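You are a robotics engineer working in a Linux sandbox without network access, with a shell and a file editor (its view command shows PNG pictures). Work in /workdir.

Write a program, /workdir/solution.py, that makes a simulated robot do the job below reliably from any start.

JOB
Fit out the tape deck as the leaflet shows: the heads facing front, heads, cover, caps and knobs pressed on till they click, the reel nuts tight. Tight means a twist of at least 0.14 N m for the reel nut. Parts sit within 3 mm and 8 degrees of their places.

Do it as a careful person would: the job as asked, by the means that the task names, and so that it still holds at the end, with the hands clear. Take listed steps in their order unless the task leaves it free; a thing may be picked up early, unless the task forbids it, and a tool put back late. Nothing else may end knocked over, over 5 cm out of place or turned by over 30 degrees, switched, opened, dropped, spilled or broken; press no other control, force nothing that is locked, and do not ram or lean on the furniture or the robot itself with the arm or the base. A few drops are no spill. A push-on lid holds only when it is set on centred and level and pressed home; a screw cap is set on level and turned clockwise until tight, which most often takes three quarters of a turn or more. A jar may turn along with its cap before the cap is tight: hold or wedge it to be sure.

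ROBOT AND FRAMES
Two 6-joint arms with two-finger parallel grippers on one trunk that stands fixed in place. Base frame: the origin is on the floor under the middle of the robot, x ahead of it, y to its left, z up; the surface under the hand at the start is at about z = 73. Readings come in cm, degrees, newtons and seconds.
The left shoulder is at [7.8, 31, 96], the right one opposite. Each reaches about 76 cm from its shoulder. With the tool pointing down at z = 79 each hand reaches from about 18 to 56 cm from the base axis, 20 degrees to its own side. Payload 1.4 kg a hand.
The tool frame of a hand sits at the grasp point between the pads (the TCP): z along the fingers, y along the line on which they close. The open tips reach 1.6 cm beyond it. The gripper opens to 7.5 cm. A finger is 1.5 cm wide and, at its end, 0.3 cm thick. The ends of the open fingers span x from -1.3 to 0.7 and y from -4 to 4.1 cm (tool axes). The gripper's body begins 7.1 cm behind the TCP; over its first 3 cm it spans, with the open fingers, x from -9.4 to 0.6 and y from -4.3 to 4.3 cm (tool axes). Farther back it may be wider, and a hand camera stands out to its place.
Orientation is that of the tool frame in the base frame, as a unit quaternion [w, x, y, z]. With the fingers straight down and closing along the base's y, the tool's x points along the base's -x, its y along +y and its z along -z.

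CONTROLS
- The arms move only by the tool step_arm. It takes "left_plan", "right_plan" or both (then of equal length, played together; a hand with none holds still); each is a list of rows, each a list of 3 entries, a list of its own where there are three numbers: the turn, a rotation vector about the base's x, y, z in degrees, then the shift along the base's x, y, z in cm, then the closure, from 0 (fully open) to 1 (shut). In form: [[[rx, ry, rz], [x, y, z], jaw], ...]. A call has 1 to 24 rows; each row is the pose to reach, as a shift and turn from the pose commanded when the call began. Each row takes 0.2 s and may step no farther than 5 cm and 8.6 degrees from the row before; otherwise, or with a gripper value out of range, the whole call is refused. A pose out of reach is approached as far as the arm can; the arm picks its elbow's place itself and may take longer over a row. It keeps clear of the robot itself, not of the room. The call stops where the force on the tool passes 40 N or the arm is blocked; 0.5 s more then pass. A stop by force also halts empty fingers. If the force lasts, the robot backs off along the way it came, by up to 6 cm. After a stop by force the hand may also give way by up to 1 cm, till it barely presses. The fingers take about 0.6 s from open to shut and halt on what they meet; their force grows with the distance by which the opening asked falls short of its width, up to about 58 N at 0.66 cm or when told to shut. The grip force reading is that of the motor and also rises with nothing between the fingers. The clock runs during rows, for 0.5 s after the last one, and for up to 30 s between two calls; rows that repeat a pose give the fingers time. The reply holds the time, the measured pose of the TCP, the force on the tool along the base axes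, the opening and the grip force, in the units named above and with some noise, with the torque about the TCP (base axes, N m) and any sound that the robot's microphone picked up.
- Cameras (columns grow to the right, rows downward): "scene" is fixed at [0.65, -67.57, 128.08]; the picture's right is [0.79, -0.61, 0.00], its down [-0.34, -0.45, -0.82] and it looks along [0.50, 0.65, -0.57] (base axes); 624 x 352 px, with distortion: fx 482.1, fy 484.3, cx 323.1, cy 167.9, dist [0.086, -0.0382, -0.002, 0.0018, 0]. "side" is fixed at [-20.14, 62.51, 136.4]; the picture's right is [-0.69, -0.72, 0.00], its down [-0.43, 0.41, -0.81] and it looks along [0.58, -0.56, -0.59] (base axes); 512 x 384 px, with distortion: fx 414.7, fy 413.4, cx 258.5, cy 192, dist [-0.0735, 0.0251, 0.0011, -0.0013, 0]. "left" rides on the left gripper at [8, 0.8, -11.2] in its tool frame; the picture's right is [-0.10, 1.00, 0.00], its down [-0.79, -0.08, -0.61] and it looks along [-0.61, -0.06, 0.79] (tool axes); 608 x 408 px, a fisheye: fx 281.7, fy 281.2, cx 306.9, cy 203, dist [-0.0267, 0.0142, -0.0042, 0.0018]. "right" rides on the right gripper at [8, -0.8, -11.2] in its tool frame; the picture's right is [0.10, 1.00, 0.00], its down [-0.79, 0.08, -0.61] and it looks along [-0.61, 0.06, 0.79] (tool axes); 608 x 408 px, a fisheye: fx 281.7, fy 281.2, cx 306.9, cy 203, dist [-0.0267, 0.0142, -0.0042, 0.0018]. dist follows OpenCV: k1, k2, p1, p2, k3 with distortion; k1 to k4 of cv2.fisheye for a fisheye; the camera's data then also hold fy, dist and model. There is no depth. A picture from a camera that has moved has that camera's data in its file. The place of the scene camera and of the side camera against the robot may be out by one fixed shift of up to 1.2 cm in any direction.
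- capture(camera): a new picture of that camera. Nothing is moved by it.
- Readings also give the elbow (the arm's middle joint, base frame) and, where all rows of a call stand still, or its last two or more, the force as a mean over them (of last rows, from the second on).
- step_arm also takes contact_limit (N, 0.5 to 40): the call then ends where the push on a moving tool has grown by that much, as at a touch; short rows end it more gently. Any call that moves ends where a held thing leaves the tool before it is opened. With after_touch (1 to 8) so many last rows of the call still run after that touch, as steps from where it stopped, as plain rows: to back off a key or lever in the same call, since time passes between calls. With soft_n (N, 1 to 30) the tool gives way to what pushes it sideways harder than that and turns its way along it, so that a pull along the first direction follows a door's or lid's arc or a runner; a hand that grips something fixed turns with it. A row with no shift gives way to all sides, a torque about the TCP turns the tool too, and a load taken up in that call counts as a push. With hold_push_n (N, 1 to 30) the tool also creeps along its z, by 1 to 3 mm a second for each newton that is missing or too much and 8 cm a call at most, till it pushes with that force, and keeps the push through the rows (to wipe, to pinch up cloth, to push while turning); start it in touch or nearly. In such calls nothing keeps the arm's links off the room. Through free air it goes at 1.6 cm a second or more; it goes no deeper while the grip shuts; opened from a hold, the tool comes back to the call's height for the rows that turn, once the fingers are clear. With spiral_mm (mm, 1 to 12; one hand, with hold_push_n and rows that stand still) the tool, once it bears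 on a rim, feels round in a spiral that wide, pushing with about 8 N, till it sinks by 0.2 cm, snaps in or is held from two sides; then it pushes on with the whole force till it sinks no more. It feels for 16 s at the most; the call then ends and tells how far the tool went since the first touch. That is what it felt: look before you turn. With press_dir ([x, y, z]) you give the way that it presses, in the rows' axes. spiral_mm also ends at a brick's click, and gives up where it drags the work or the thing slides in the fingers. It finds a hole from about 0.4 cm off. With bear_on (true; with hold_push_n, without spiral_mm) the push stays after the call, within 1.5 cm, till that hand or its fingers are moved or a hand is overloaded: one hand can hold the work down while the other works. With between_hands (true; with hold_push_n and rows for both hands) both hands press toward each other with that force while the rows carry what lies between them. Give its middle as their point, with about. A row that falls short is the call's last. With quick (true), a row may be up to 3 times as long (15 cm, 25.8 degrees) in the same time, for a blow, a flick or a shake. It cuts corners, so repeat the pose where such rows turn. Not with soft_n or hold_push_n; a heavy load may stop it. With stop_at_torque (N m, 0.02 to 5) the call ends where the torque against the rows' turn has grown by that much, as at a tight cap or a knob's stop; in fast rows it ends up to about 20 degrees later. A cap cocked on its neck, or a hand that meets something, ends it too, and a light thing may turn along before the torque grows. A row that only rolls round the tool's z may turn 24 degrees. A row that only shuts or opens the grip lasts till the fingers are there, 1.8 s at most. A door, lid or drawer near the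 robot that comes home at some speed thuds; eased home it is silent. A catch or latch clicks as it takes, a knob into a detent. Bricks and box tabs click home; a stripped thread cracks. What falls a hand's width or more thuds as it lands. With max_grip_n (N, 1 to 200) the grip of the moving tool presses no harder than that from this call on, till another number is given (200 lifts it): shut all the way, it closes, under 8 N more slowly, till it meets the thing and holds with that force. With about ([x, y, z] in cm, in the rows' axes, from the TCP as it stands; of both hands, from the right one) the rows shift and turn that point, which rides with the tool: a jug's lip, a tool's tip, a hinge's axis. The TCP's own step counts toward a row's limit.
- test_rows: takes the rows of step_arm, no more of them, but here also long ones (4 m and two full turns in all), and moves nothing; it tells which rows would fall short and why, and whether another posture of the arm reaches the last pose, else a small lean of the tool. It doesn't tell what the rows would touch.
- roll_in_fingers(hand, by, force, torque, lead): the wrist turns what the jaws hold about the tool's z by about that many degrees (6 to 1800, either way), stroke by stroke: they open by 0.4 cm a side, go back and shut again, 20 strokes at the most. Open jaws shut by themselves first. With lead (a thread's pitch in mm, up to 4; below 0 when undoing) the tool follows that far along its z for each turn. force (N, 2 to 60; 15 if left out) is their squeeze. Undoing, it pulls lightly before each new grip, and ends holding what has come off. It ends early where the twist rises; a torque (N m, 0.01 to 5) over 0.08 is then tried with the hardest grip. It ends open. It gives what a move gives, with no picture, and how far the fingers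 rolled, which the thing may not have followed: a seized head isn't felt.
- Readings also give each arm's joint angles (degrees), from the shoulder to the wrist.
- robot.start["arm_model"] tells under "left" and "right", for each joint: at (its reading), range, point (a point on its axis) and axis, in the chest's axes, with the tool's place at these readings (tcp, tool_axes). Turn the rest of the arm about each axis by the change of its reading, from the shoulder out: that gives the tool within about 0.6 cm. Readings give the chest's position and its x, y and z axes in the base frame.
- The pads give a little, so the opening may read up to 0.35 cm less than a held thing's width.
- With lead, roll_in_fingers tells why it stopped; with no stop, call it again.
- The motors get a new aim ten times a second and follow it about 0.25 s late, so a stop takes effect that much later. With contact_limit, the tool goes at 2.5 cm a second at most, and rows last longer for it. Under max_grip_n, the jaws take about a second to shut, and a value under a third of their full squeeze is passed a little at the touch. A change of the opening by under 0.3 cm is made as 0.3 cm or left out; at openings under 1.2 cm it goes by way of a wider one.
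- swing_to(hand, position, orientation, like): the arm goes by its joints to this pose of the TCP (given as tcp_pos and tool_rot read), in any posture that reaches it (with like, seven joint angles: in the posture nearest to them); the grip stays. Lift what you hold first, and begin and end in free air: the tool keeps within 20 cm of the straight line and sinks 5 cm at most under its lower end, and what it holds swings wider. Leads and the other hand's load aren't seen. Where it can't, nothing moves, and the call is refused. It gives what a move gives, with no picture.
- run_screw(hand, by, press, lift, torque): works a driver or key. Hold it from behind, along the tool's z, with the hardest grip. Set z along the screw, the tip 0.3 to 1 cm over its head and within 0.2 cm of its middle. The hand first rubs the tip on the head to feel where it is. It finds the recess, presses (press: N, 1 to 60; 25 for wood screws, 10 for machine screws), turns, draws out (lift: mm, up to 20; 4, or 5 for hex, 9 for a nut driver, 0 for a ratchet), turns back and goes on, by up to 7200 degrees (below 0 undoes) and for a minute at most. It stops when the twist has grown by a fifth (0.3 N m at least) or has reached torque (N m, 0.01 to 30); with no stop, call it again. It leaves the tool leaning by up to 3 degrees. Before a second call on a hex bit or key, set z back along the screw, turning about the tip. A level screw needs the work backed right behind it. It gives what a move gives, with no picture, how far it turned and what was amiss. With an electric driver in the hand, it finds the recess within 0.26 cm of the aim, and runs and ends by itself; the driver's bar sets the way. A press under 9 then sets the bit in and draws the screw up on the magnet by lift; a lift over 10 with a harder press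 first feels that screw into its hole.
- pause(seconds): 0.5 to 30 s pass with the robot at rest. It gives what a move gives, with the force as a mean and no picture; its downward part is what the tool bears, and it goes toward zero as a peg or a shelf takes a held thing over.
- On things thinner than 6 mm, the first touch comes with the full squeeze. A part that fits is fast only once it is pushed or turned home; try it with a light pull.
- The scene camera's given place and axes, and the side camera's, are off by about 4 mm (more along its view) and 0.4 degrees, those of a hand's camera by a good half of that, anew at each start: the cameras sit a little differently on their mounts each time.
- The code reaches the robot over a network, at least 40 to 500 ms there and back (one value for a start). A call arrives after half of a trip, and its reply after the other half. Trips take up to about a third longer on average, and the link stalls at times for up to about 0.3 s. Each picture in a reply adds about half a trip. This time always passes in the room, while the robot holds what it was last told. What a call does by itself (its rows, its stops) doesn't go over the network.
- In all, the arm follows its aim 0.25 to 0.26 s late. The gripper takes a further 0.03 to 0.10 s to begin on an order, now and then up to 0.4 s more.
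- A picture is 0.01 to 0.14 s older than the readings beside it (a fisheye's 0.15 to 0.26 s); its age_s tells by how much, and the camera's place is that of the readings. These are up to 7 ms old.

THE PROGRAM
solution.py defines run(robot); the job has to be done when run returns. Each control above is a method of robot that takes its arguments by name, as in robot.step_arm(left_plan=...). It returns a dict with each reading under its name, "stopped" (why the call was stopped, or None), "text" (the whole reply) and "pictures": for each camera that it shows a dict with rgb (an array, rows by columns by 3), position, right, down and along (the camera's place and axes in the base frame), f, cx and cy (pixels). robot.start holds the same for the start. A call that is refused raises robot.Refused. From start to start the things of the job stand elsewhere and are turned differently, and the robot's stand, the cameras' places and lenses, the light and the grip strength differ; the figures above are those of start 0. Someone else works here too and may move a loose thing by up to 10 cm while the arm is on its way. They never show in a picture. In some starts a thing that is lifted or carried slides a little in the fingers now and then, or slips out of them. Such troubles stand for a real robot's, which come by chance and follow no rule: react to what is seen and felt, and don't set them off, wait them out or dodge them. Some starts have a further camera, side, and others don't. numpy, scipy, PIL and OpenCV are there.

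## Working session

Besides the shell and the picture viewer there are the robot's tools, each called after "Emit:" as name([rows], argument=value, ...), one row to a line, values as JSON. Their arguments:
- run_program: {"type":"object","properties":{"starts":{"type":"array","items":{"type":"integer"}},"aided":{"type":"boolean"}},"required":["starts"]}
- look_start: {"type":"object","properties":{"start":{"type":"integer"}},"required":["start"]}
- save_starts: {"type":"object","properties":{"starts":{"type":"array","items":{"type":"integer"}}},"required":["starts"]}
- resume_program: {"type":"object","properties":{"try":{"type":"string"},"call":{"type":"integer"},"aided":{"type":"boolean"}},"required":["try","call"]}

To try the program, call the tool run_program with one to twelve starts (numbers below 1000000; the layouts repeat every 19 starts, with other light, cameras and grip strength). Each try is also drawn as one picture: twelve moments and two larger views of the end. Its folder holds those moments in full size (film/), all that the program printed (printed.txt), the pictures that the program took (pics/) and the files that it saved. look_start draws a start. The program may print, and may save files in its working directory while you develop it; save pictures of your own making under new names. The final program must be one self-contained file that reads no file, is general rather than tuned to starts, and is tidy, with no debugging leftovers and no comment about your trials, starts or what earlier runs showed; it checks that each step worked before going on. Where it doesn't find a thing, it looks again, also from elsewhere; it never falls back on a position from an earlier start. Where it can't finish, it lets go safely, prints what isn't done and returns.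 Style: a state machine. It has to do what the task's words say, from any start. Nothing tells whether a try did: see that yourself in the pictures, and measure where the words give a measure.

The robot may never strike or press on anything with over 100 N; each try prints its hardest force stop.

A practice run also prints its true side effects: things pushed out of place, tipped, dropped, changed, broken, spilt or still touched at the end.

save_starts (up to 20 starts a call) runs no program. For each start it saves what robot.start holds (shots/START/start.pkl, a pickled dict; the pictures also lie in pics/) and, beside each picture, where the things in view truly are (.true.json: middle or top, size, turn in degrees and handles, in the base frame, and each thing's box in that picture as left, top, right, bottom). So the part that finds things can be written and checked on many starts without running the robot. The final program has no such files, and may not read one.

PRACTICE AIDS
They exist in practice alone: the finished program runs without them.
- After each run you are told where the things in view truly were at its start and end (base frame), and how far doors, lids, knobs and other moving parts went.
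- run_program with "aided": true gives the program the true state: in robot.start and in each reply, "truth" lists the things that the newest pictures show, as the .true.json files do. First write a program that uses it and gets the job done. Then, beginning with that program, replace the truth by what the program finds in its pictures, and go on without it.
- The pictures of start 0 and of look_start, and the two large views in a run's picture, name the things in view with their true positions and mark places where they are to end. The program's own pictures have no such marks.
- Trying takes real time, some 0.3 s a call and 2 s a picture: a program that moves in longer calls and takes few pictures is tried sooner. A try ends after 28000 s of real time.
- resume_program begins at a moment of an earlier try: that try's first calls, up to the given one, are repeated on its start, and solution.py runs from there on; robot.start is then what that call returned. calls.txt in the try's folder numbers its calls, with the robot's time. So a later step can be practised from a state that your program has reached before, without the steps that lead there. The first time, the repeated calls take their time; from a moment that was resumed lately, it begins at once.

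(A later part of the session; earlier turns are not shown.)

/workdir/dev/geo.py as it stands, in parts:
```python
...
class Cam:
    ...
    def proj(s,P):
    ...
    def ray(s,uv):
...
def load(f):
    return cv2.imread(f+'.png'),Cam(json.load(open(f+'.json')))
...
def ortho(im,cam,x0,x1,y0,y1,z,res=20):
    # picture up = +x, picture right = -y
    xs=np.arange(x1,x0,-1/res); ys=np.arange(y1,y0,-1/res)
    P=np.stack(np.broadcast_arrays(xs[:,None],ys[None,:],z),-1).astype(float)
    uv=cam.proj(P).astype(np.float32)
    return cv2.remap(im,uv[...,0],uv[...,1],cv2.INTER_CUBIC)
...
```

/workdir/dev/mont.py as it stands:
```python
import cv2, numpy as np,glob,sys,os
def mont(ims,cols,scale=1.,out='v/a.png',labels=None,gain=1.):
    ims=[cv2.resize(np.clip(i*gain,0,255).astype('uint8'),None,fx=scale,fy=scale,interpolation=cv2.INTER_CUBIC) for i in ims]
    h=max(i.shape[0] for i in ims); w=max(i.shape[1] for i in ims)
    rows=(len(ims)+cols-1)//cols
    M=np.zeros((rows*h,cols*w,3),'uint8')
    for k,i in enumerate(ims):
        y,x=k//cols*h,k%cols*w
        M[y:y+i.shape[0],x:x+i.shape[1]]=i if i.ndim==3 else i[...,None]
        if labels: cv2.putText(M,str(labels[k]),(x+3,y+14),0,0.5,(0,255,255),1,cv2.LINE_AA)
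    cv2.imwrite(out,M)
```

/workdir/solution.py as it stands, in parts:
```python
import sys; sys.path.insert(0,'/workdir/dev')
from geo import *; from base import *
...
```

View /workdir/v/a.png

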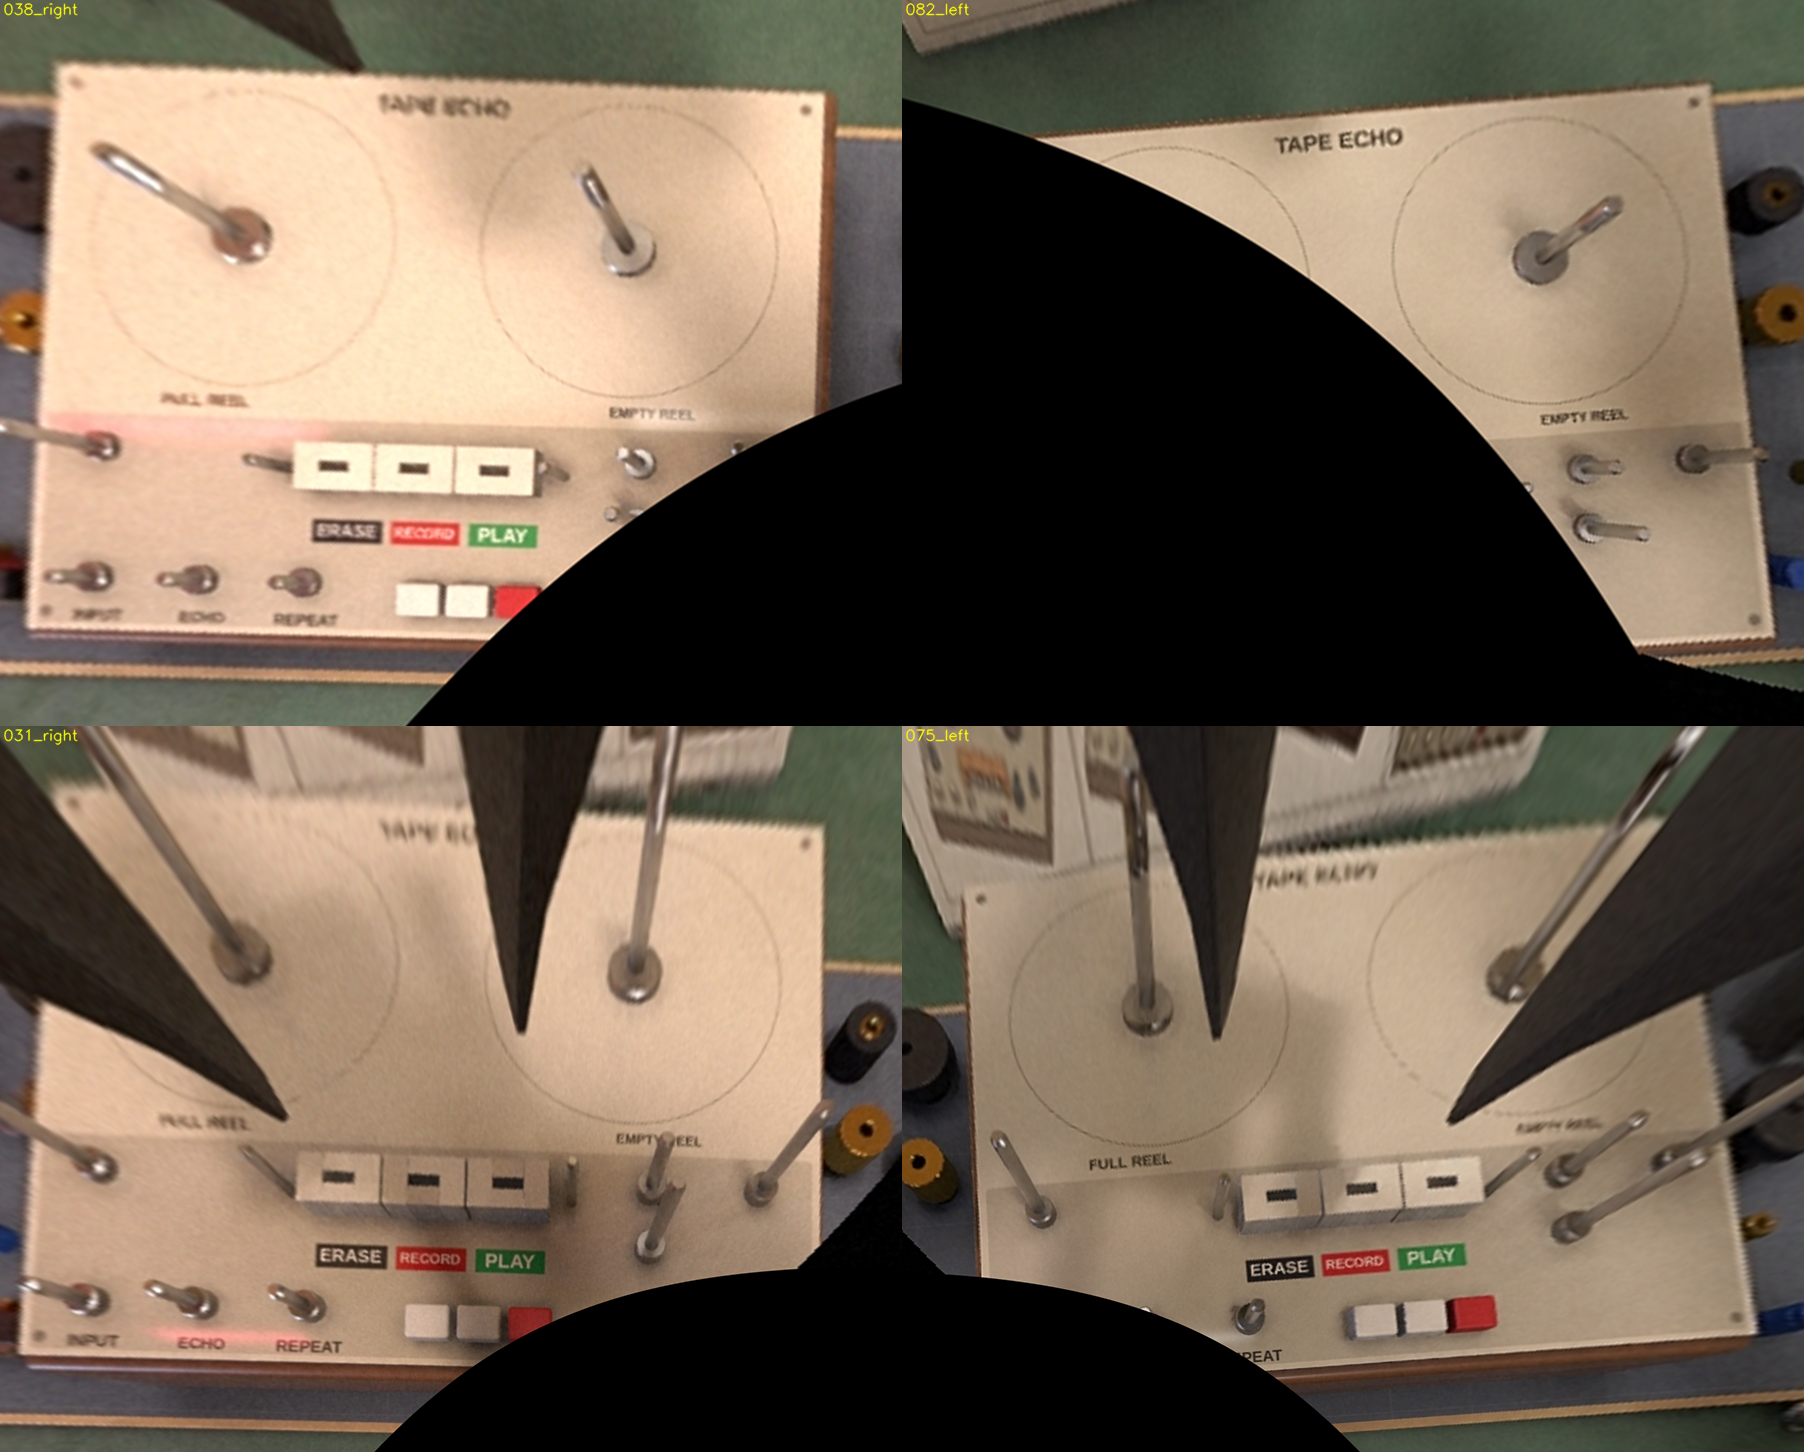

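```bash
cd /workdir; cat > dev/ba0.py <<'E'
import sys; sys.path.insert(0,'/workdir/dev')
from mont import *; from geo import *
from scipy.optimize import least_squares
import pickle
names=['038_right','082_left','031_right','075_left']
off=[(0,0),(902,0),(0,726),(902,726)]
lab={'sTL':[(76,82),None,(72,803),(980,899)],'sTR':[(806,110),(1694,102),(806,843),None],'sBL':[(46,611),None,(38,1336),None],'sBR':[None,(1754,620),None,(1736,1317)],
'eTL':[(313,519),None,(317,1243),(1245,1262)],'pBR':[(537,548),None,(545,1274),(1466,1266)],'cTR':[(825,93),(1710,86),(825,827),None],
'slot1':[(333,466),None,(338,1177),(1281,1195)],'slot3':[(494,471),None,(508,1183),(1442,1182)],
'spR':[(629,251),(1540,258),(634,977),(1515,975)],'spL':[(243,237),None,(242,953),(1147,1010)],
'tipR':[(584,172),(1614,205),None,None],'cap':[(638,463),(1584,468),(653,1186),(1562,1171)],'pin':[None,(1588,527),(651,1249),(1568,1226)],
'gR':[None,(1694,458),(761,1190),(1668,1163)],'gL':[(102,446),None,(98,1165),(1041,1212)],'k1':[(96,577),None,(88,1299),None],'k3':[(303,582),None,(309,1306),(1250,1318)],
'gLt':[None,None,None,(1000,1139)],'capt':[(624,453),(1617,467),(666,1139),(1639,1118)],'pint':[(611,514),(1643,535),(675,1187),(1698,1159)],'pegL':[(251,460),None,(246,1152),(1224,1182)],'pegR':[(544,469),None,(572,1161),(1534,1155)],'key':[(417,599),None,(426,1321),(1375,1320)]}
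cams=[load('runs/005_start0/pics/'+n)[1] for n in names]
obs=[];P0=[]
for j,(k,v) in enumerate(lab.items()):
    ps=[]
    for i,u in enumerate(v):
        if u is None: continue
        P=np.array([61-(u[1]-off[i][1])/22,28-(u[0]-off[i][0])/22,78.5]); obs.append((i,j,cams[i].proj(P))); ps.append(P)
    P0.append(np.mean(ps,0))
P0=np.array(P0); base=[(c.p.copy(),c.R.copy()) for c in cams]; keys=list(lab)
def res(x):
    P=x[24:].reshape(-1,3); r=[]
    for i,c in enumerate(cams):
        c.p=base[i][0]+x[6*i:6*i+3]; c.R=Rot.from_rotvec(x[6*i+3:6*i+6]).as_matrix()@base[i][1]
    for i,j,u in obs: r+=list(cams[i].proj(P[j])-u)
    r+=list(x[:24]*0.05); r+=list((P-P0).ravel()*0.01)
    for k in ['sTL','sTR','sBL','sBR','eTL','pBR','cTR']: r.append(30*(P[keys.index(k),2]-78.5))
    a,b,c,d=[P[keys.index(k)] for k in ['sTL','sTR','sBL','sBR']]
    r+=list(30*((a+b+c+d)[:2]/4-[44.4,7.7]))+[30*(a[0]-b[0]),30*(c[0]-d[0]),30*(a[1]-c[1]),30*(b[1]-d[1]),30*(P[keys.index('cTR'),1]-(7.7-17.3))]
    return np.array(r)
s=least_squares(res,np.r_[np.zeros(24),P0.ravel()])
print(np.sqrt(np.mean(s.fun[:2*len(obs)]**2))); print((s.x[:24].reshape(4,6)*[1,1,1,57.3,57.3,57.3]).round(2))
for k,p in zip(keys,s.x[24:].reshape(-1,3)): print(k,np.array([7.7-p[1],p[0]-44.4,p[2]-78.5]).round(2))
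pickle.dump({n:(c.p,c.R) for n,c in zip(names,cams)},open('dev/ba0.pkl','wb'))
E
python3 dev/ba0.py
```

```text
0.3105495424541584
[[-0.48 -0.3  -0.25 -0.81 -1.33  1.36]
 [-0.18  0.77 -0.38  0.03 -3.04 -3.8 ]
 [-0.19 -0.41 -0.57 -0.84 -1.13  1.3 ]
 [-0.12  0.7  -0.12  0.82 -2.27 -4.17]]
sTL [-16.43  11.87  -0.  ]
sTR [16.43 11.87 -0.  ]
sBL [-16.43 -11.87  -0.  ]
sBR [ 16.43 -11.87  -0.  ]
eTL [-4.96 -7.53 -0.  ]
pBR [ 4.95 -8.57  0.  ]
cTR [17.3  12.65  0.  ]
slot1 [-3.45 -5.32  0.84]
slot3 [ 3.42 -5.34  0.84]
spR [8.6  4.97 0.09]
spL [-8.6   5.08  0.09]
tipR [8.6  4.98 4.56]
cap [ 9.49 -4.7   0.26]
pin [ 9.57 -7.27  0.04]
gR [14.42 -4.57  0.1 ]
gL [-14.2   -4.51   0.13]
k1 [-14.   -10.35   0.26]
k3 [ -5.03 -10.31   0.2 ]
gLt [-15.61  -1.49   0.7 ]
capt [ 9.45 -4.74  2.18]
pint [ 9.42 -7.4   3.14]
pegL [-6.06 -5.34  1.7 ]
pegR [ 6.04 -5.39  1.83]
key [  0.17 -11.     0.6 ]
```

```bash
cd /workdir; python3 - <<'E'
import sys; sys.path.insert(0,'dev')
from mont import *; from geo import *
import pickle
B=pickle.load(open('dev/ba0.pkl','rb'))
im,c=load('runs/005_start0/pics/038_right'); c.p,c.R=B['038_right']
a=ortho(im,c,26,63,-40,55,73.9,18)
im,c=load('runs/005_start0/pics/082_left'); c.p,c.R=B['082_left']
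b=ortho(im,c,26,63,-40,55,73.9,18)
im,c=load('runs/005_start0/pics/003_right')
c.p=c.p+[-.3,-.35,-.4]; c.R=Rot.from_rotvec(np.radians([-.8,-1.2,1.3])).as_matrix()@c.R
d=ortho(im,c,26,63,-40,55,73.9,18)
mont([a,d],1,1,gain=1.8)
E
```

```text
(no output)
```

View /workdir/v/a.png

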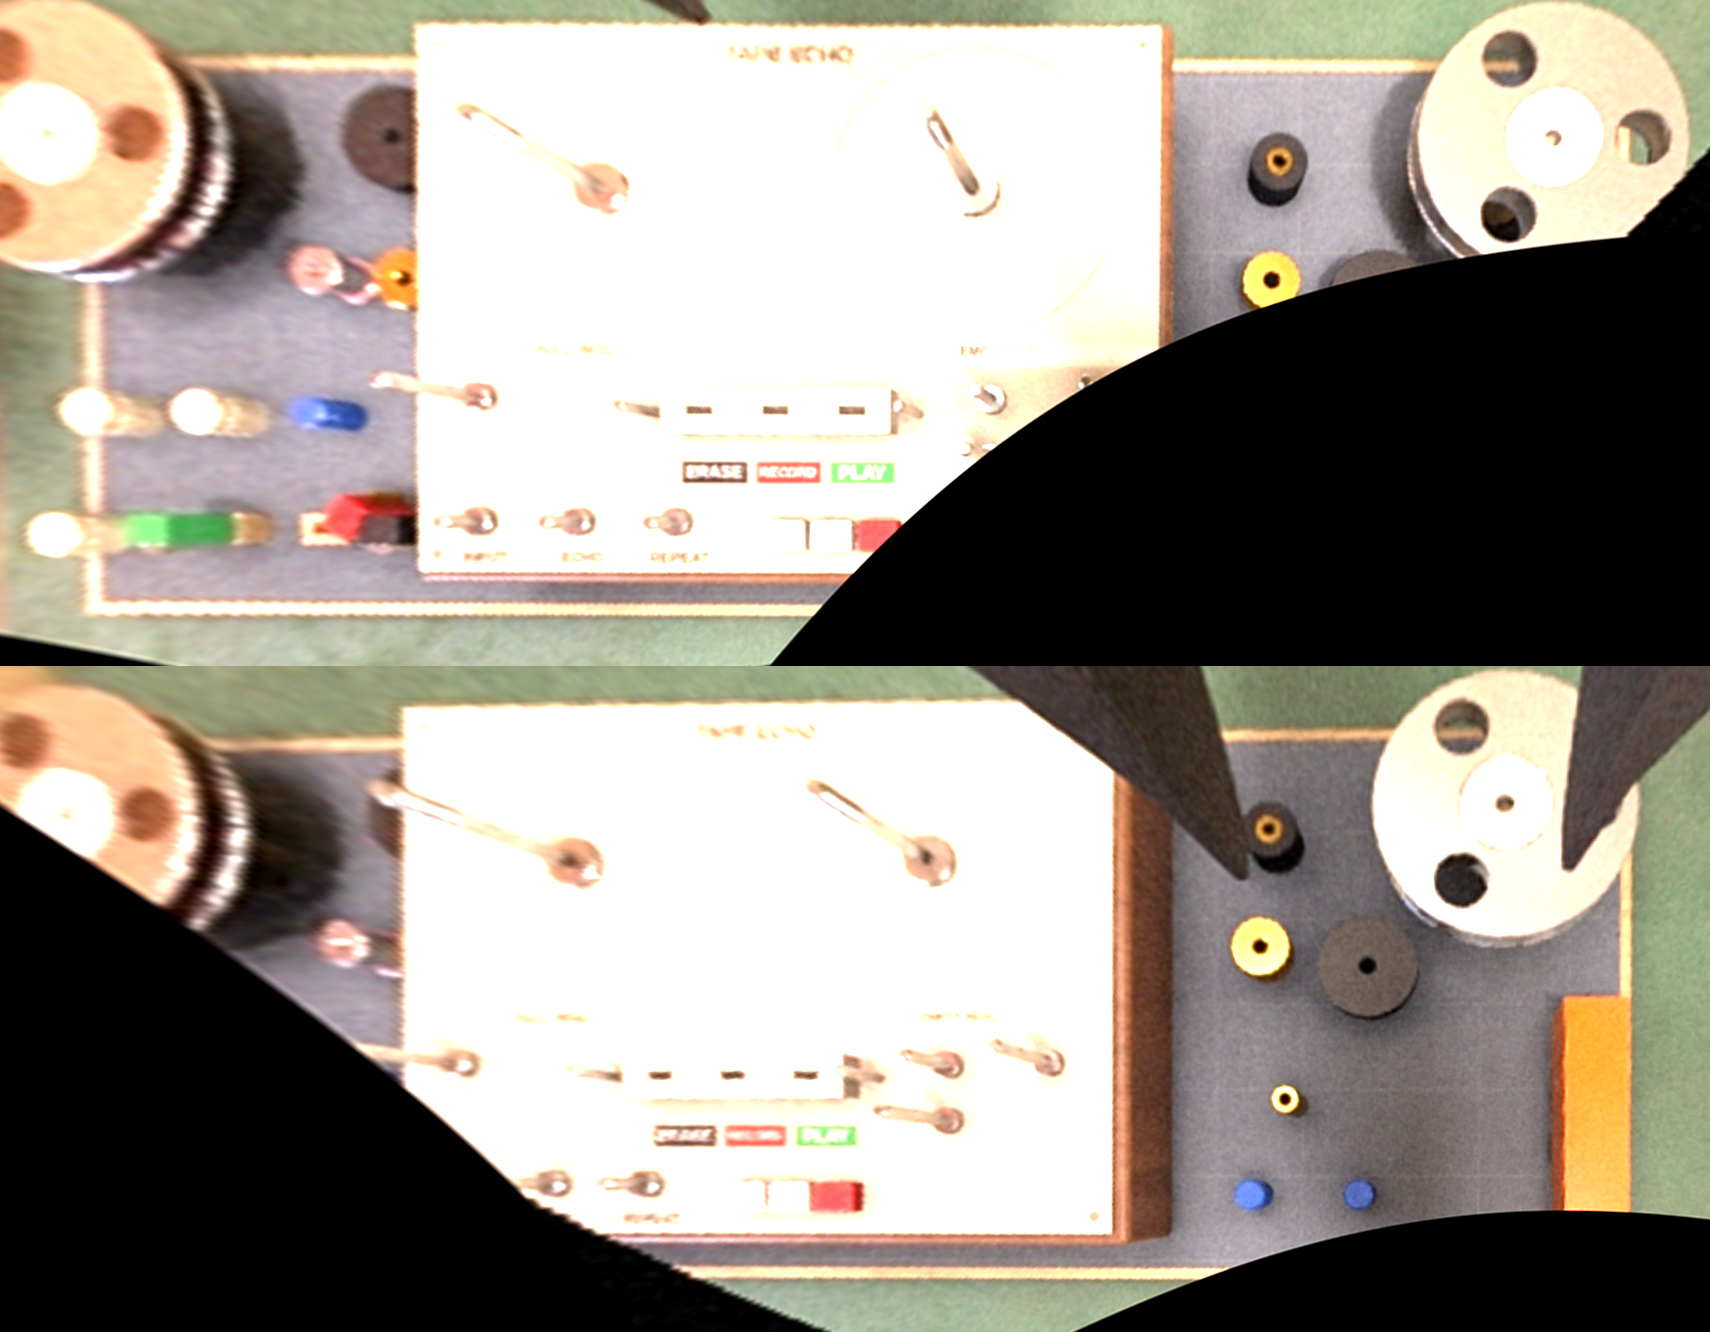

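```bash
mkdir -p /workdir/src; cd /workdir; cat > src/a_geometry.py <<'E'
import itertools
import math
from dataclasses import dataclass, field

import cv2
import numpy as np
from scipy.spatial.transform import Rotation

# Lengths are in cm and angles in degrees unless a name says otherwise; poses are 4 x 4 matrices.

# ---------------------------------------------------------------------------------------------- geometry

EX, EY, EZ = np.eye(3)


def unit(v):
    return v / (np.linalg.norm(v, axis=-1, keepdims=True) + 1e-12)


def rotation(vector):
    """The rotation matrix of a rotation vector in radians."""
    return cv2.Rodrigues(np.array(vector, float))[0]


def turn(axis, degrees):
    return rotation(np.asarray(axis, float) * math.radians(degrees))


def rotation_vector(matrix):
    return Rotation.from_matrix(matrix).as_rotvec()


def angle_between(a, b):
    return math.degrees(math.acos(np.clip(unit(a) @ unit(b), -1, 1)))


def align(a, b):
    """The least rotation that takes the direction a to b."""
    return turn(unit(np.cross(a, b)), angle_between(a, b))


def heading(v):
    return math.degrees(math.atan2(v[1], v[0]))


def wrap(degrees):
    return (degrees + 180) % 360 - 180


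def pose(position=(0, 0, 0), axes=None):
    t = np.eye(4)
    t[:3, 3] = position
    if axes is not None:
        t[:3, :3] = axes
    return t


def inverse(t):
    return pose(-t[:3, :3].T @ t[:3, 3], t[:3, :3].T)


def apply(t, points):
    return np.asarray(points, float) @ t[:3, :3].T + t[:3, 3]


def moved(t, shift=(0, 0, 0), spin=(0, 0, 0), about=None):
    """The pose t, turned by spin (radians, world axes) about a point or its own origin, then shifted."""
    about = t[:3, 3] if about is None else np.asarray(about, float)
    r = rotation(spin)
    return pose(r @ (t[:3, 3] - about) + about + shift, r @ t[:3, :3])


def difference(a, b):
    """The shift and the rotation vector (radians) that take the pose b to a."""
    return np.r_[a[:3, 3] - b[:3, 3], rotation_vector(a[:3, :3] @ b[:3, :3].T)]


def square_axes(columns):
    u, _, v = np.linalg.svd(np.array(columns, float).T)
    return u @ v
E
cat > dev/vis0.py <<'E'
import sys; sys.path.insert(0,'/workdir/dev'); sys.path.insert(0,'/workdir/src')
from a_geometry import *
from geo import Cam, Kin, ortho
import pickle,json,glob
# edge kinds: weight vectors on (R,G,B) log image, line flag
def seg(a,b,step=.5):
    a=np.array(a,float);b=np.array(b,float);n=max(1,int(np.linalg.norm(b-a)/step)); s=(np.arange(n)+.5)/n
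    return a+s[:,None]*(b-a),np.tile(unit(b-a),(n,1))
def segn(a,b,n):
    a=np.array(a,float);b=np.array(b,float); s=(np.arange(n)+.5)/n
    return a+s[:,None]*(b-a),np.tile(unit(b-a),(n,1))
def rect(cx,cy,z,hx,hy,nx,ny,trim=.15):
    c=[(cx-hx+trim,cy-hy,cx+hx-trim,cy-hy,nx),(cx+hx,cy-hy+trim,cx+hx,cy+hy-trim,ny),(cx+hx-trim,cy+hy,cx-hx+trim,cy+hy,nx),(cx-hx,cy+hy-trim,cx-hx,cy-hy+trim,ny)]
    s=[segn((a,b,z),(d,e,z),n) for a,b,d,e,n in c]
    return np.vstack([x[0] for x in s]),np.vstack([x[1] for x in s])
def circ(cx,cy,z,r,n):
    a=np.arange(n)*2*np.pi/n
    return np.c_[cx+r*np.cos(a),cy+r*np.sin(a),np.full(n,z)],np.c_[-np.sin(a),np.cos(a),np.zeros(n)]
class V:
    def __init__(s,pic):
        s.cam=Cam(pic); s.rgb=pic['rgb']; s.T0=pose(s.cam.p,s.cam.R); s.cam.p=np.zeros(3); s.cam.R=np.eye(3); s.T=s.T0.copy()
        s.img=np.sqrt(cv2.GaussianBlur(s.rgb.astype(np.float32),(0,0),.6)*1.)*0+cv2.GaussianBlur(s.rgb.astype(np.float32),(0,0),.6)
        h,w=s.rgb.shape[:2]
        m=(cv2.blur(s.rgb.max(2),(5,5))>9).astype('uint8')
        s.mask=cv2.erode(m,np.ones((7,7),'uint8'),borderValue=0)
    def px(s,P): return s.cam.proj(apply(inverse(s.T),P))
    def match(s,P,T,W,line,reach):
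        """left of T (seen from above) is brighter along W"""
        Ti=inverse(s.T); X=apply(Ti,P); Tc=T@Ti[:3,:3].T
        uv=s.cam.proj(X); t=unit(s.cam.proj(X+.02*Tc)-uv); n=np.c_[t[:,1],-t[:,0]]
        h,w=s.mask.shape
        ui=np.round(uv).astype(int); ok=(ui[:,0]>=0)&(ui[:,0]<w)&(ui[:,1]>=0)&(ui[:,1]<h)
        ok[ok]=s.mask[ui[ok,1],ui[ok,0]]>0
        k=np.arange(-reach-2,reach+2.01,.5)
        prof=0
        for a in (-1.5,0,1.5):
            g=(uv[:,None]+k[None,:,None]*n[:,None]+a*t[:,None]).astype(np.float32)
            prof=prof+cv2.remap(s.img,g[...,0],g[...,1],cv2.INTER_LINEAR)/3
        lum=prof.mean(2)[:,4:-4]+25
        p=np.einsum('nkc,nc->nk',prof,W)
        r=np.where(line[:,None],p[:,4:-4]*2-p[:,:-8]-p[:,8:],p[:,6:-2]-p[:,2:-6])/lum.mean(1,keepdims=True)
        k=k[4:-4]
        j=np.argmax(r*np.exp(-.5*(k/(reach*1.2))**2),1); i=np.arange(len(P))
        j=np.clip(j,1,len(k)-2); j=np.clip(j+(r[i,j+1]>r[i,j]).astype(int)-(r[i,j-1]>r[i,j]).astype(int),1,len(k)-2)
        a,b,c=r[i,j-1],r[i,j],r[i,j+1]
        ok&=(b>=a)&(b>=c)&(b>np.where(line,.035,.05))
        d=k[j]+.25*(a-c)/np.minimum(a-2*b+c,-1e-6)
        found=uv+np.where(ok,d,0)[:,None]*n
        m=unit(np.cross(s.cam.ray(np.nan_to_num(found)),Tc))
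        return ok,m,b,found
def hidden_by_box(c,P,T,half):
    Ti=inverse(T); o=apply(Ti,c); d=apply(Ti,P)-o
    with np.errstate(divide='ignore',invalid='ignore'):
        a=(-half-o)/d; b=(half-o)/d
    lo=np.minimum(a,b).max(1); hi=np.maximum(a,b).min(1)
    return (lo<hi)&(lo<1)&(hi>0)
PAR=dict(px=17.3,py=12.65,cx=8.6,cy=5.0,cr=6.7,band=-3.1,ly=-8.05,lx=3.4,lw=1.53,lh=.52,sx=3.43,sy=-5.33,sz=.8,sw=.62,sh=.22,mx=42.5,my=15,mz=-4.6,mox=0,moy=0,g=5.,scx=16.43,scy=11.87,ox=43.1,oy=15.6)
def model(p):
    L=np.ones(3)/3; out=[]
    def add(name,e,W,line=False): out.append((e[0],e[1],np.tile(W,(len(e[0]),1)),np.full(len(e[0]),line),[name]*len(e[0])))
    add('plate',rect(0,0,0,p['px'],p['py'],60,44,.5),L)
    for s in (-1,1): add('circ',circ(s*p['cx'],p['cy'],0,p['cr'],50),-L,True)
    add('band',segn((-16,p['band'],0),(16,p['band'],0),30),L)
    for i,W in zip((-1,0,1),(-L,np.array([0,-.6,-.4]),np.array([-1,0,0]))):
        add('label',rect(i*p['lx'],p['ly'],0,p['lw'],p['lh'],8,3),W)
        add('slot',rect(i*p['sx'],p['sy'],p['sz'],p['sw'],p['sh'],4,1),-L)
    add('mat',rect(p['mox'],p['moy'],p['mz'],p['mx'],p['my'],120,44,.5),np.array([-.7,-.3,0]))
    add('out',rect(p['mox'],p['moy'],p['mz'],p['ox'],p['oy'],120,44,.5),np.array([1.,-.3,0]))
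    for i in range(-8,9): add('gx%d'%i,segn((p['mox']+i*p['g']+p.get('gx',0),-14,p['mz']),(p['mox']+i*p['g']+p.get('gx',0),14,p['mz']),20),L,True)
    for i in range(-2,3): add('gy%d'%i,segn((-42,p['moy']+i*p['g']+p.get('gy',0),p['mz']),(42,p['moy']+i*p['g']+p.get('gy',0),p['mz']),50),L,True)
    return [np.concatenate([o[k] for o in out]) for k in range(5)]
def visible(v,D,M):
    c=apply(inverse(D),v.T[:3,3]); P=M[0]
    ok=~hidden_by_box(c,P,pose((0,0,-2.4)),np.array([17.7,13.2,2.3]))
    n=np.c_[M[1][:,1],-M[1][:,0],M[1][:,2]]
    ok&=~((M[4]=='out')&(np.sum((c-P)*n,1)>-1))
    return ok&(np.linalg.norm(P-c,axis=1)<55)
def locate(v,D,M,reaches=(12,8,5,3,2),sig=(1,.06),use=None):
    P=apply(D,M[0]); T=M[1]@D[:3,:3].T; T0=v.T.copy()
    for reach in reaches:
        sel=visible(v,D,M)
        if reach>5: sel&=~M[3]
        if use is not None: sel&=use
        idx=np.flatnonzero(sel)
        ok,m,b,f=v.match(P[idx],T[idx],M[2][idx],M[3][idx],reach)
        idx=idx[ok]; m=m[ok]; b=b[ok]
        for it in range(6):
            mw=m@v.T[:3,:3].T; d=P[idx]-v.T[:3,3]; L=np.linalg.norm(d,axis=1)
            r=281*np.sum(mw*d,1)/L
            J=281*np.c_[-mw,np.cross(mw,d)]/L[:,None]
            s=max(.5,reach/2*.7**it)
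            w=np.minimum(1,b/.15)/(1+(r/s)**2)**2/s**2
            Lam=np.diag(1/np.repeat(sig,3)**2)
            H=(J*w[:,None]).T@J
            dx=np.linalg.solve(H+Lam,-(J*w[:,None]).T@r-Lam@difference(v.T,T0))
            v.T=moved(v.T,dx[:3],dx[3:])
    v.H=H; v.idx=idx; v.m=m; v.w=w; v.r=r; v.found=f[ok]
    return v
def draw(v,D,M,scale=2):
    im=cv2.resize(np.clip(v.rgb[...,::-1]*1.3,0,255).astype('uint8'),None,fx=scale,fy=scale,interpolation=cv2.INTER_CUBIC)
    for u in v.px(apply(D,M[0]))[visible(v,D,M)]:
        cv2.circle(im,tuple(int(x) for x in (u+.5)*scale*16-8),12,(255,0,0),-1,cv2.LINE_AA,4)
    if hasattr(v,'found'):
        for u,r in zip(v.found,v.r): cv2.circle(im,tuple(int(x) for x in (u+.5)*scale*16-8),12,(0,255,0) if abs(r)<.7 else (0,0,255),-1,cv2.LINE_AA,4)
    return np.ascontiguousarray(im[::-1,::-1])
def loadv(f):
    d=json.load(open(f+'.json')); d['rgb']=cv2.imread(f+'.png')[...,::-1].copy(); return V(d)
E
python3 - <<'E'
import sys; sys.path.insert(0,'dev')
from vis0 import *; from mont import *
D=pose((44.4,7.7,78.5),turn(EZ,-90)); M=model(PAR)
B=pickle.load(open('dev/ba0.pkl','rb'))
vs={}
for f in sorted(glob.glob('runs/005_start0/pics/*.png')):
    n=os.path.basename(f)[:-4]
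    if n.startswith('000'): continue
    v=loadv(f[:-4])
    if 'right' in n: v.T=moved(v.T,[-.3,-.35,-.4],np.radians([-.8,-1.2,1.3]))
    else: v.T=moved(v.T,[-.1,.7,-.2],np.radians([.5,-2.6,-4]))
    locate(v,D,M); vs[n]=v
    print(n,(difference(v.T,v.T0)*[1,1,1,57.3,57.3,57.3]).round(2),(abs(v.r)<.7).sum(),len(v.r))
mont([draw(vs[n],D,M,1.5)[130:] for n in ['003_right','010_right','031_right','047_left','057_left','075_left']],2)
E
```

```text
003_right [-0.39 -1.   -0.54  0.46 -1.26  1.41] 477 529
007_right [-0.33 -0.77 -0.53 -0.01 -1.44  1.45] 354 431
010_right [-0.09 -0.29 -0.56 -1.11 -1.76  1.11] 151 206
014_right [-0.29 -0.86 -0.81  0.55 -1.24  1.31] 314 380
017_right [-0.52 -0.01 -0.28 -1.94 -2.25  0.24] 124 145
021_right [-0.52 -0.31 -0.07 -0.97 -1.48  1.63] 450 535
024_right [-0.29 -0.31 -0.33 -1.05 -1.32  1.53] 438 594
028_right [-0.01 -0.36 -0.29 -0.72 -1.56  1.41] 429 481
031_right [-0.22 -0.49 -0.74 -0.53 -1.47  1.3 ] 356 478
035_right [-0.03 -0.59 -0.2  -1.03 -1.06  1.64] 219 277
038_right [-0.5  -0.32 -0.11 -1.08 -1.47  1.59] 432 531
043_left [-0.5   1.42 -0.53 -0.9  -2.5  -4.35] 520 576
047_left [-0.45  1.11 -0.45 -0.29 -2.77 -4.35] 392 510
050_left [-0.22  0.86 -0.32  2.48 -2.83 -3.87] 257 406
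054_left [-0.38  1.07 -0.6  -0.22 -2.79 -4.53] 334 421
057_left [ 0.14  0.77 -0.39  1.11 -2.47 -4.08] 145 201
061_left [-0.25  0.56 -0.22  2.48 -2.78 -3.35] 142 188
064_left [-0.26  0.76  0.12  0.98 -2.77 -4.38] 460 541
068_left [-0.29  0.77 -0.11  0.2  -2.77 -4.43] 460 587
071_left [-0.89  0.39 -0.86  0.45 -6.82 -3.84] 230 309
075_left [-0.21  0.52 -0.24  1.38 -2.78 -4.02] 354 449
078_left [-0.27  0.79 -0.12  1.19 -3.02 -3.77] 218 291
082_left [-0.1   0.76 -0.01  0.39 -2.94 -4.09] 283 329
085_left [-0.22  0.77  0.14  1.12 -2.71 -4.2 ] 463 539
```

View /workdir/v/a.png

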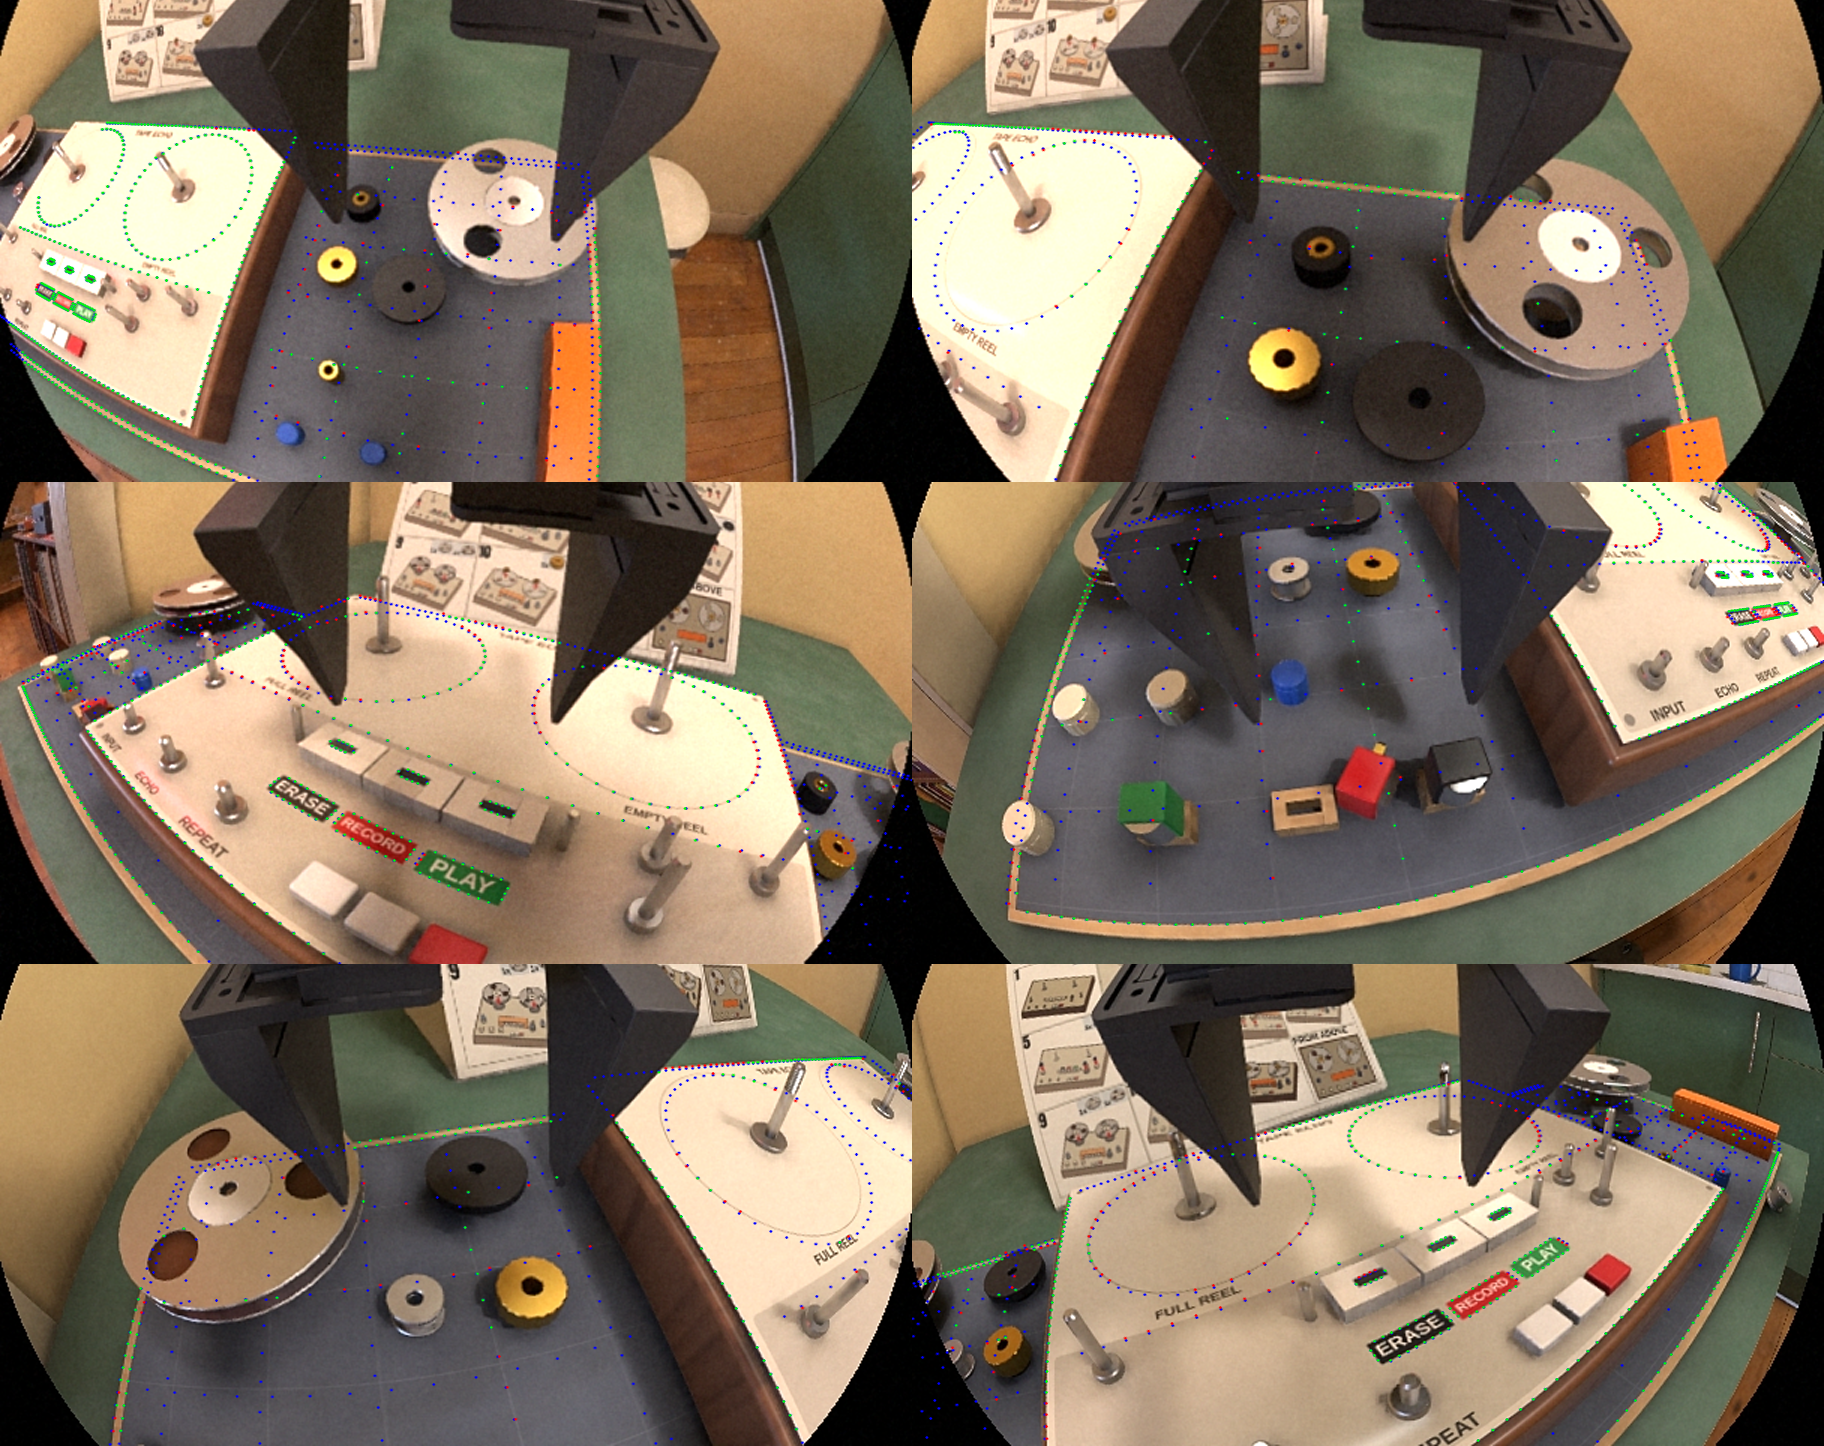

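```bash
cd /workdir; cat > dev/ba1.py <<'E'
import sys; sys.path.insert(0,'dev')
from vis0 import *; from mont import *
def ba(vs,p,free,Ds,iters=4):
    for it in range(iters):
        M=model(p); dM=[]
        for k in free:
            q=dict(p); q[k]+=1e-3; dM.append((model(q)[0]-M[0])/1e-3)
        dM=np.array(dM)
        A=np.eye(len(free))*1.; g=np.zeros(len(free)); tot=[]
        for v,D in zip(vs,Ds):
            P=apply(D,M[0][v.idx]); mw=v.m@v.T[:3,:3].T; d=P-v.T[:3,3]; L=np.linalg.norm(d,axis=1)
            r=281*np.sum(mw*d,1)/L; J=281*np.c_[-mw,np.cross(mw,d)]/L[:,None]
            Jp=281*np.einsum('knc,nc->nk',dM[:,v.idx]@D[:3,:3].T,mw)/L[:,None]
            w=1/(1+(r/.6)**2)**2
            H=(J*w[:,None]).T@J+np.eye(6)*1e-2; B=(J*w[:,None]).T@Jp; Hi=np.linalg.inv(H); gv=J.T@(w*r)
            A+=(Jp*w[:,None]).T@Jp-B.T@Hi@B; g+=Jp.T@(w*r)-B.T@Hi@gv
            v._b=(Hi,B,gv); tot.append(r)
        dp=-np.linalg.solve(A,g)
        for k,x in zip(free,dp): p[k]+=x
        for v in vs:
            Hi,B,gv=v._b; dx=-Hi@(gv+B@dp); v.T=moved(v.T,dx[:3],dx[3:])
    r=np.concatenate(tot); return np.median(abs(r)),len(r)
if __name__=='__main__':
    D=pose((44.4,7.7,78.5),turn(EZ,-90)); p=dict(PAR); p['gx']=0;p['gy']=0
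    vs={}
    for f in sorted(glob.glob('runs/005_start0/pics/*.png')):
        n=os.path.basename(f)[:-4]
        if n.startswith('000'): continue
        v=loadv(f[:-4])
        if 'right' in n: v.T=moved(v.T,[-.3,-.45,-.4],np.radians([-.8,-1.4,1.4]))
        else: v.T=moved(v.T,[-.2,.8,-.2],np.radians([.5,-2.8,-4.2]))
        v.Ti=v.T.copy(); vs[n]=v
    free=['py','cx','cy','cr','band','ly','lx','lw','lh','sx','sy','sz','sw','sh','mx','my','mz','mox','moy','ox','oy']
    for rep in range(4):
        M=model(p); use=np.array([not n.startswith('g') for n in M[4]])
        for v in vs.values(): v.T=v.Ti.copy(); locate(v,D,M,use=use,sig=(.3,.01))
        print(ba(list(vs.values()),p,free,[D]*len(vs)),{k:round(float(p[k]),3) for k in free})
    for n,v in vs.items(): print(n,(difference(v.T,v.T0)*[1,1,1,57.3,57.3,57.3]).round(2),(abs(v.r)<.7).sum(),len(v.r))
    pickle.dump((p,{n:v.T for n,v in vs.items()}),open('dev/ba1.pkl','wb'))
    acc=[]
    for n,v in vs.items():
        c=Cam(dict(position=v.T[:3,3],right=v.T[:3,0],down=v.T[:3,1],along=v.T[:3,2],f=v.cam.f[0],fy=v.cam.f[1],cx=v.cam.c[0],cy=v.cam.c[1],dist=v.cam.k,model='fisheye'))
        o=ortho(v.rgb,c,27.4,61.4,7.7-45,7.7+45,78.5+p['mz'],20).astype('float32').mean(2)
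        xs=np.arange(61.4,27.4,-.05)[:o.shape[0]]; ys=np.arange(52.7,-37.3,-.05)[:o.shape[1]]
        w=1/((xs[:,None]-c.p[0])**2+(ys[None]-c.p[1])**2+(c.p[2]-74)**2)**3*((o>40)&(o<110))
        acc.append((np.clip(o-cv2.GaussianBlur(o,(0,0),4),-6,6)*w,w))
    im=sum(a[0] for a in acc)/(sum(a[1] for a in acc)+1e-20)
    mont([128+im*25],1)
E
python3 dev/ba1.py
```

```text
(np.float64(0.08352954089086849), 8707) {'py': 12.704, 'cx': 8.653, 'cy': 5.088, 'cr': 6.695, 'band': -3.048, 'ly': -8.035, 'lx': 3.455, 'lw': 1.538, 'lh': 0.525, 'sx': 3.455, 'sy': -5.291, 'sz': 0.807, 'sw': 0.639, 'sh': 0.23, 'mx': 43.084, 'my': 15.094, 'mz': -4.995, 'mox': -0.006, 'moy': -0.035, 'ox': 43.63, 'oy': 15.678}
(np.float64(0.07925324228386958), 9359) {'py': 12.706, 'cx': 8.654, 'cy': 5.09, 'cr': 6.697, 'band': -3.048, 'ly': -8.036, 'lx': 3.456, 'lw': 1.539, 'lh': 0.525, 'sx': 3.456, 'sy': -5.29, 'sz': 0.807, 'sw': 0.641, 'sh': 0.231, 'mx': 43.139, 'my': 15.116, 'mz': -5.045, 'mox': -0.027, 'moy': -0.019, 'ox': 43.684, 'oy': 15.704}
(np.float64(0.07944703178247783), 9322) {'py': 12.706, 'cx': 8.654, 'cy': 5.09, 'cr': 6.697, 'band': -3.048, 'ly': -8.036, 'lx': 3.457, 'lw': 1.539, 'lh': 0.525, 'sx': 3.456, 'sy': -5.29, 'sz': 0.807, 'sw': 0.641, 'sh': 0.231, 'mx': 43.146, 'my': 15.12, 'mz': -5.052, 'mox': -0.03, 'moy': -0.016, 'ox': 43.691, 'oy': 15.708}
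(np.float64(0.07873770086665045), 9344) {'py': 12.707, 'cx': 8.654, 'cy': 5.09, 'cr': 6.697, 'band': -3.048, 'ly': -8.036, 'lx': 3.457, 'lw': 1.539, 'lh': 0.525, 'sx': 3.455, 'sy': -5.29, 'sz': 0.807, 'sw': 0.641, 'sh': 0.231, 'mx': 43.146, 'my': 15.119, 'mz': -5.05, 'mox': -0.029, 'moy': -0.017, 'ox': 43.691, 'oy': 15.708}
003_right [-0.35 -0.99 -0.1  -0.02 -1.11  1.42] 493 498
007_right [-0.37 -0.91 -0.33 -0.06 -1.17  1.43] 412 423
010_right [-0.28 -0.79 -0.26 -0.29 -0.99  1.59] 231 237
014_right [-0.34 -1.14 -0.31 -0.01 -1.11  1.36] 326 340
017_right [-0.19 -1.13 -0.16 -0.49 -0.9   1.3 ] 138 142
021_right [-0.34 -0.47 -0.1  -0.62 -1.08  1.6 ] 500 501
024_right [-0.23 -0.5  -0.36 -0.5  -1.06  1.46] 505 518
028_right [ 0.01 -0.36 -0.25 -0.76 -1.54  1.44] 486 489
031_right [-0.23 -0.48 -0.49 -0.87 -1.06  1.34] 440 471
035_right [-0.09 -0.57 -0.29 -0.87 -1.03  1.25] 288 289
038_right [-0.31 -0.47 -0.15 -0.74 -1.04  1.58] 496 497
043_left [-0.44  1.41 -0.04 -0.38 -2.3  -4.36] 521 527
047_left [-0.53  1.28 -0.24 -0.4  -2.36 -4.29] 444 458
050_left [-0.58  1.22 -0.08  2.07 -2.19 -4.06] 328 374
054_left [-0.51  1.39 -0.28 -0.15 -2.43 -4.49] 343 360
057_left [-0.37  1.22 -0.14  0.42 -2.13 -4.36] 250 255
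061_left [-0.18  1.36 -0.27  1.24 -2.08 -4.16] 158 165
064_left [-0.09  0.92  0.09  0.64 -2.39 -4.34] 503 505
068_left [-0.13  0.86 -0.08 -0.1  -2.18 -4.38] 517 529
071_left [-1.    0.3  -0.1   0.86 -5.5  -3.08] 192 259
075_left [-0.2   0.77 -0.11  0.75 -2.36 -4.12] 439 446
078_left [ 0.01  0.91 -0.04  1.03 -2.5  -3.98] 286 287
082_left [ 0.15  0.56  0.08  0.72 -2.57 -4.19] 273 273
085_left [-0.07  0.92  0.1   0.77 -2.36 -4.16] 499 501
```

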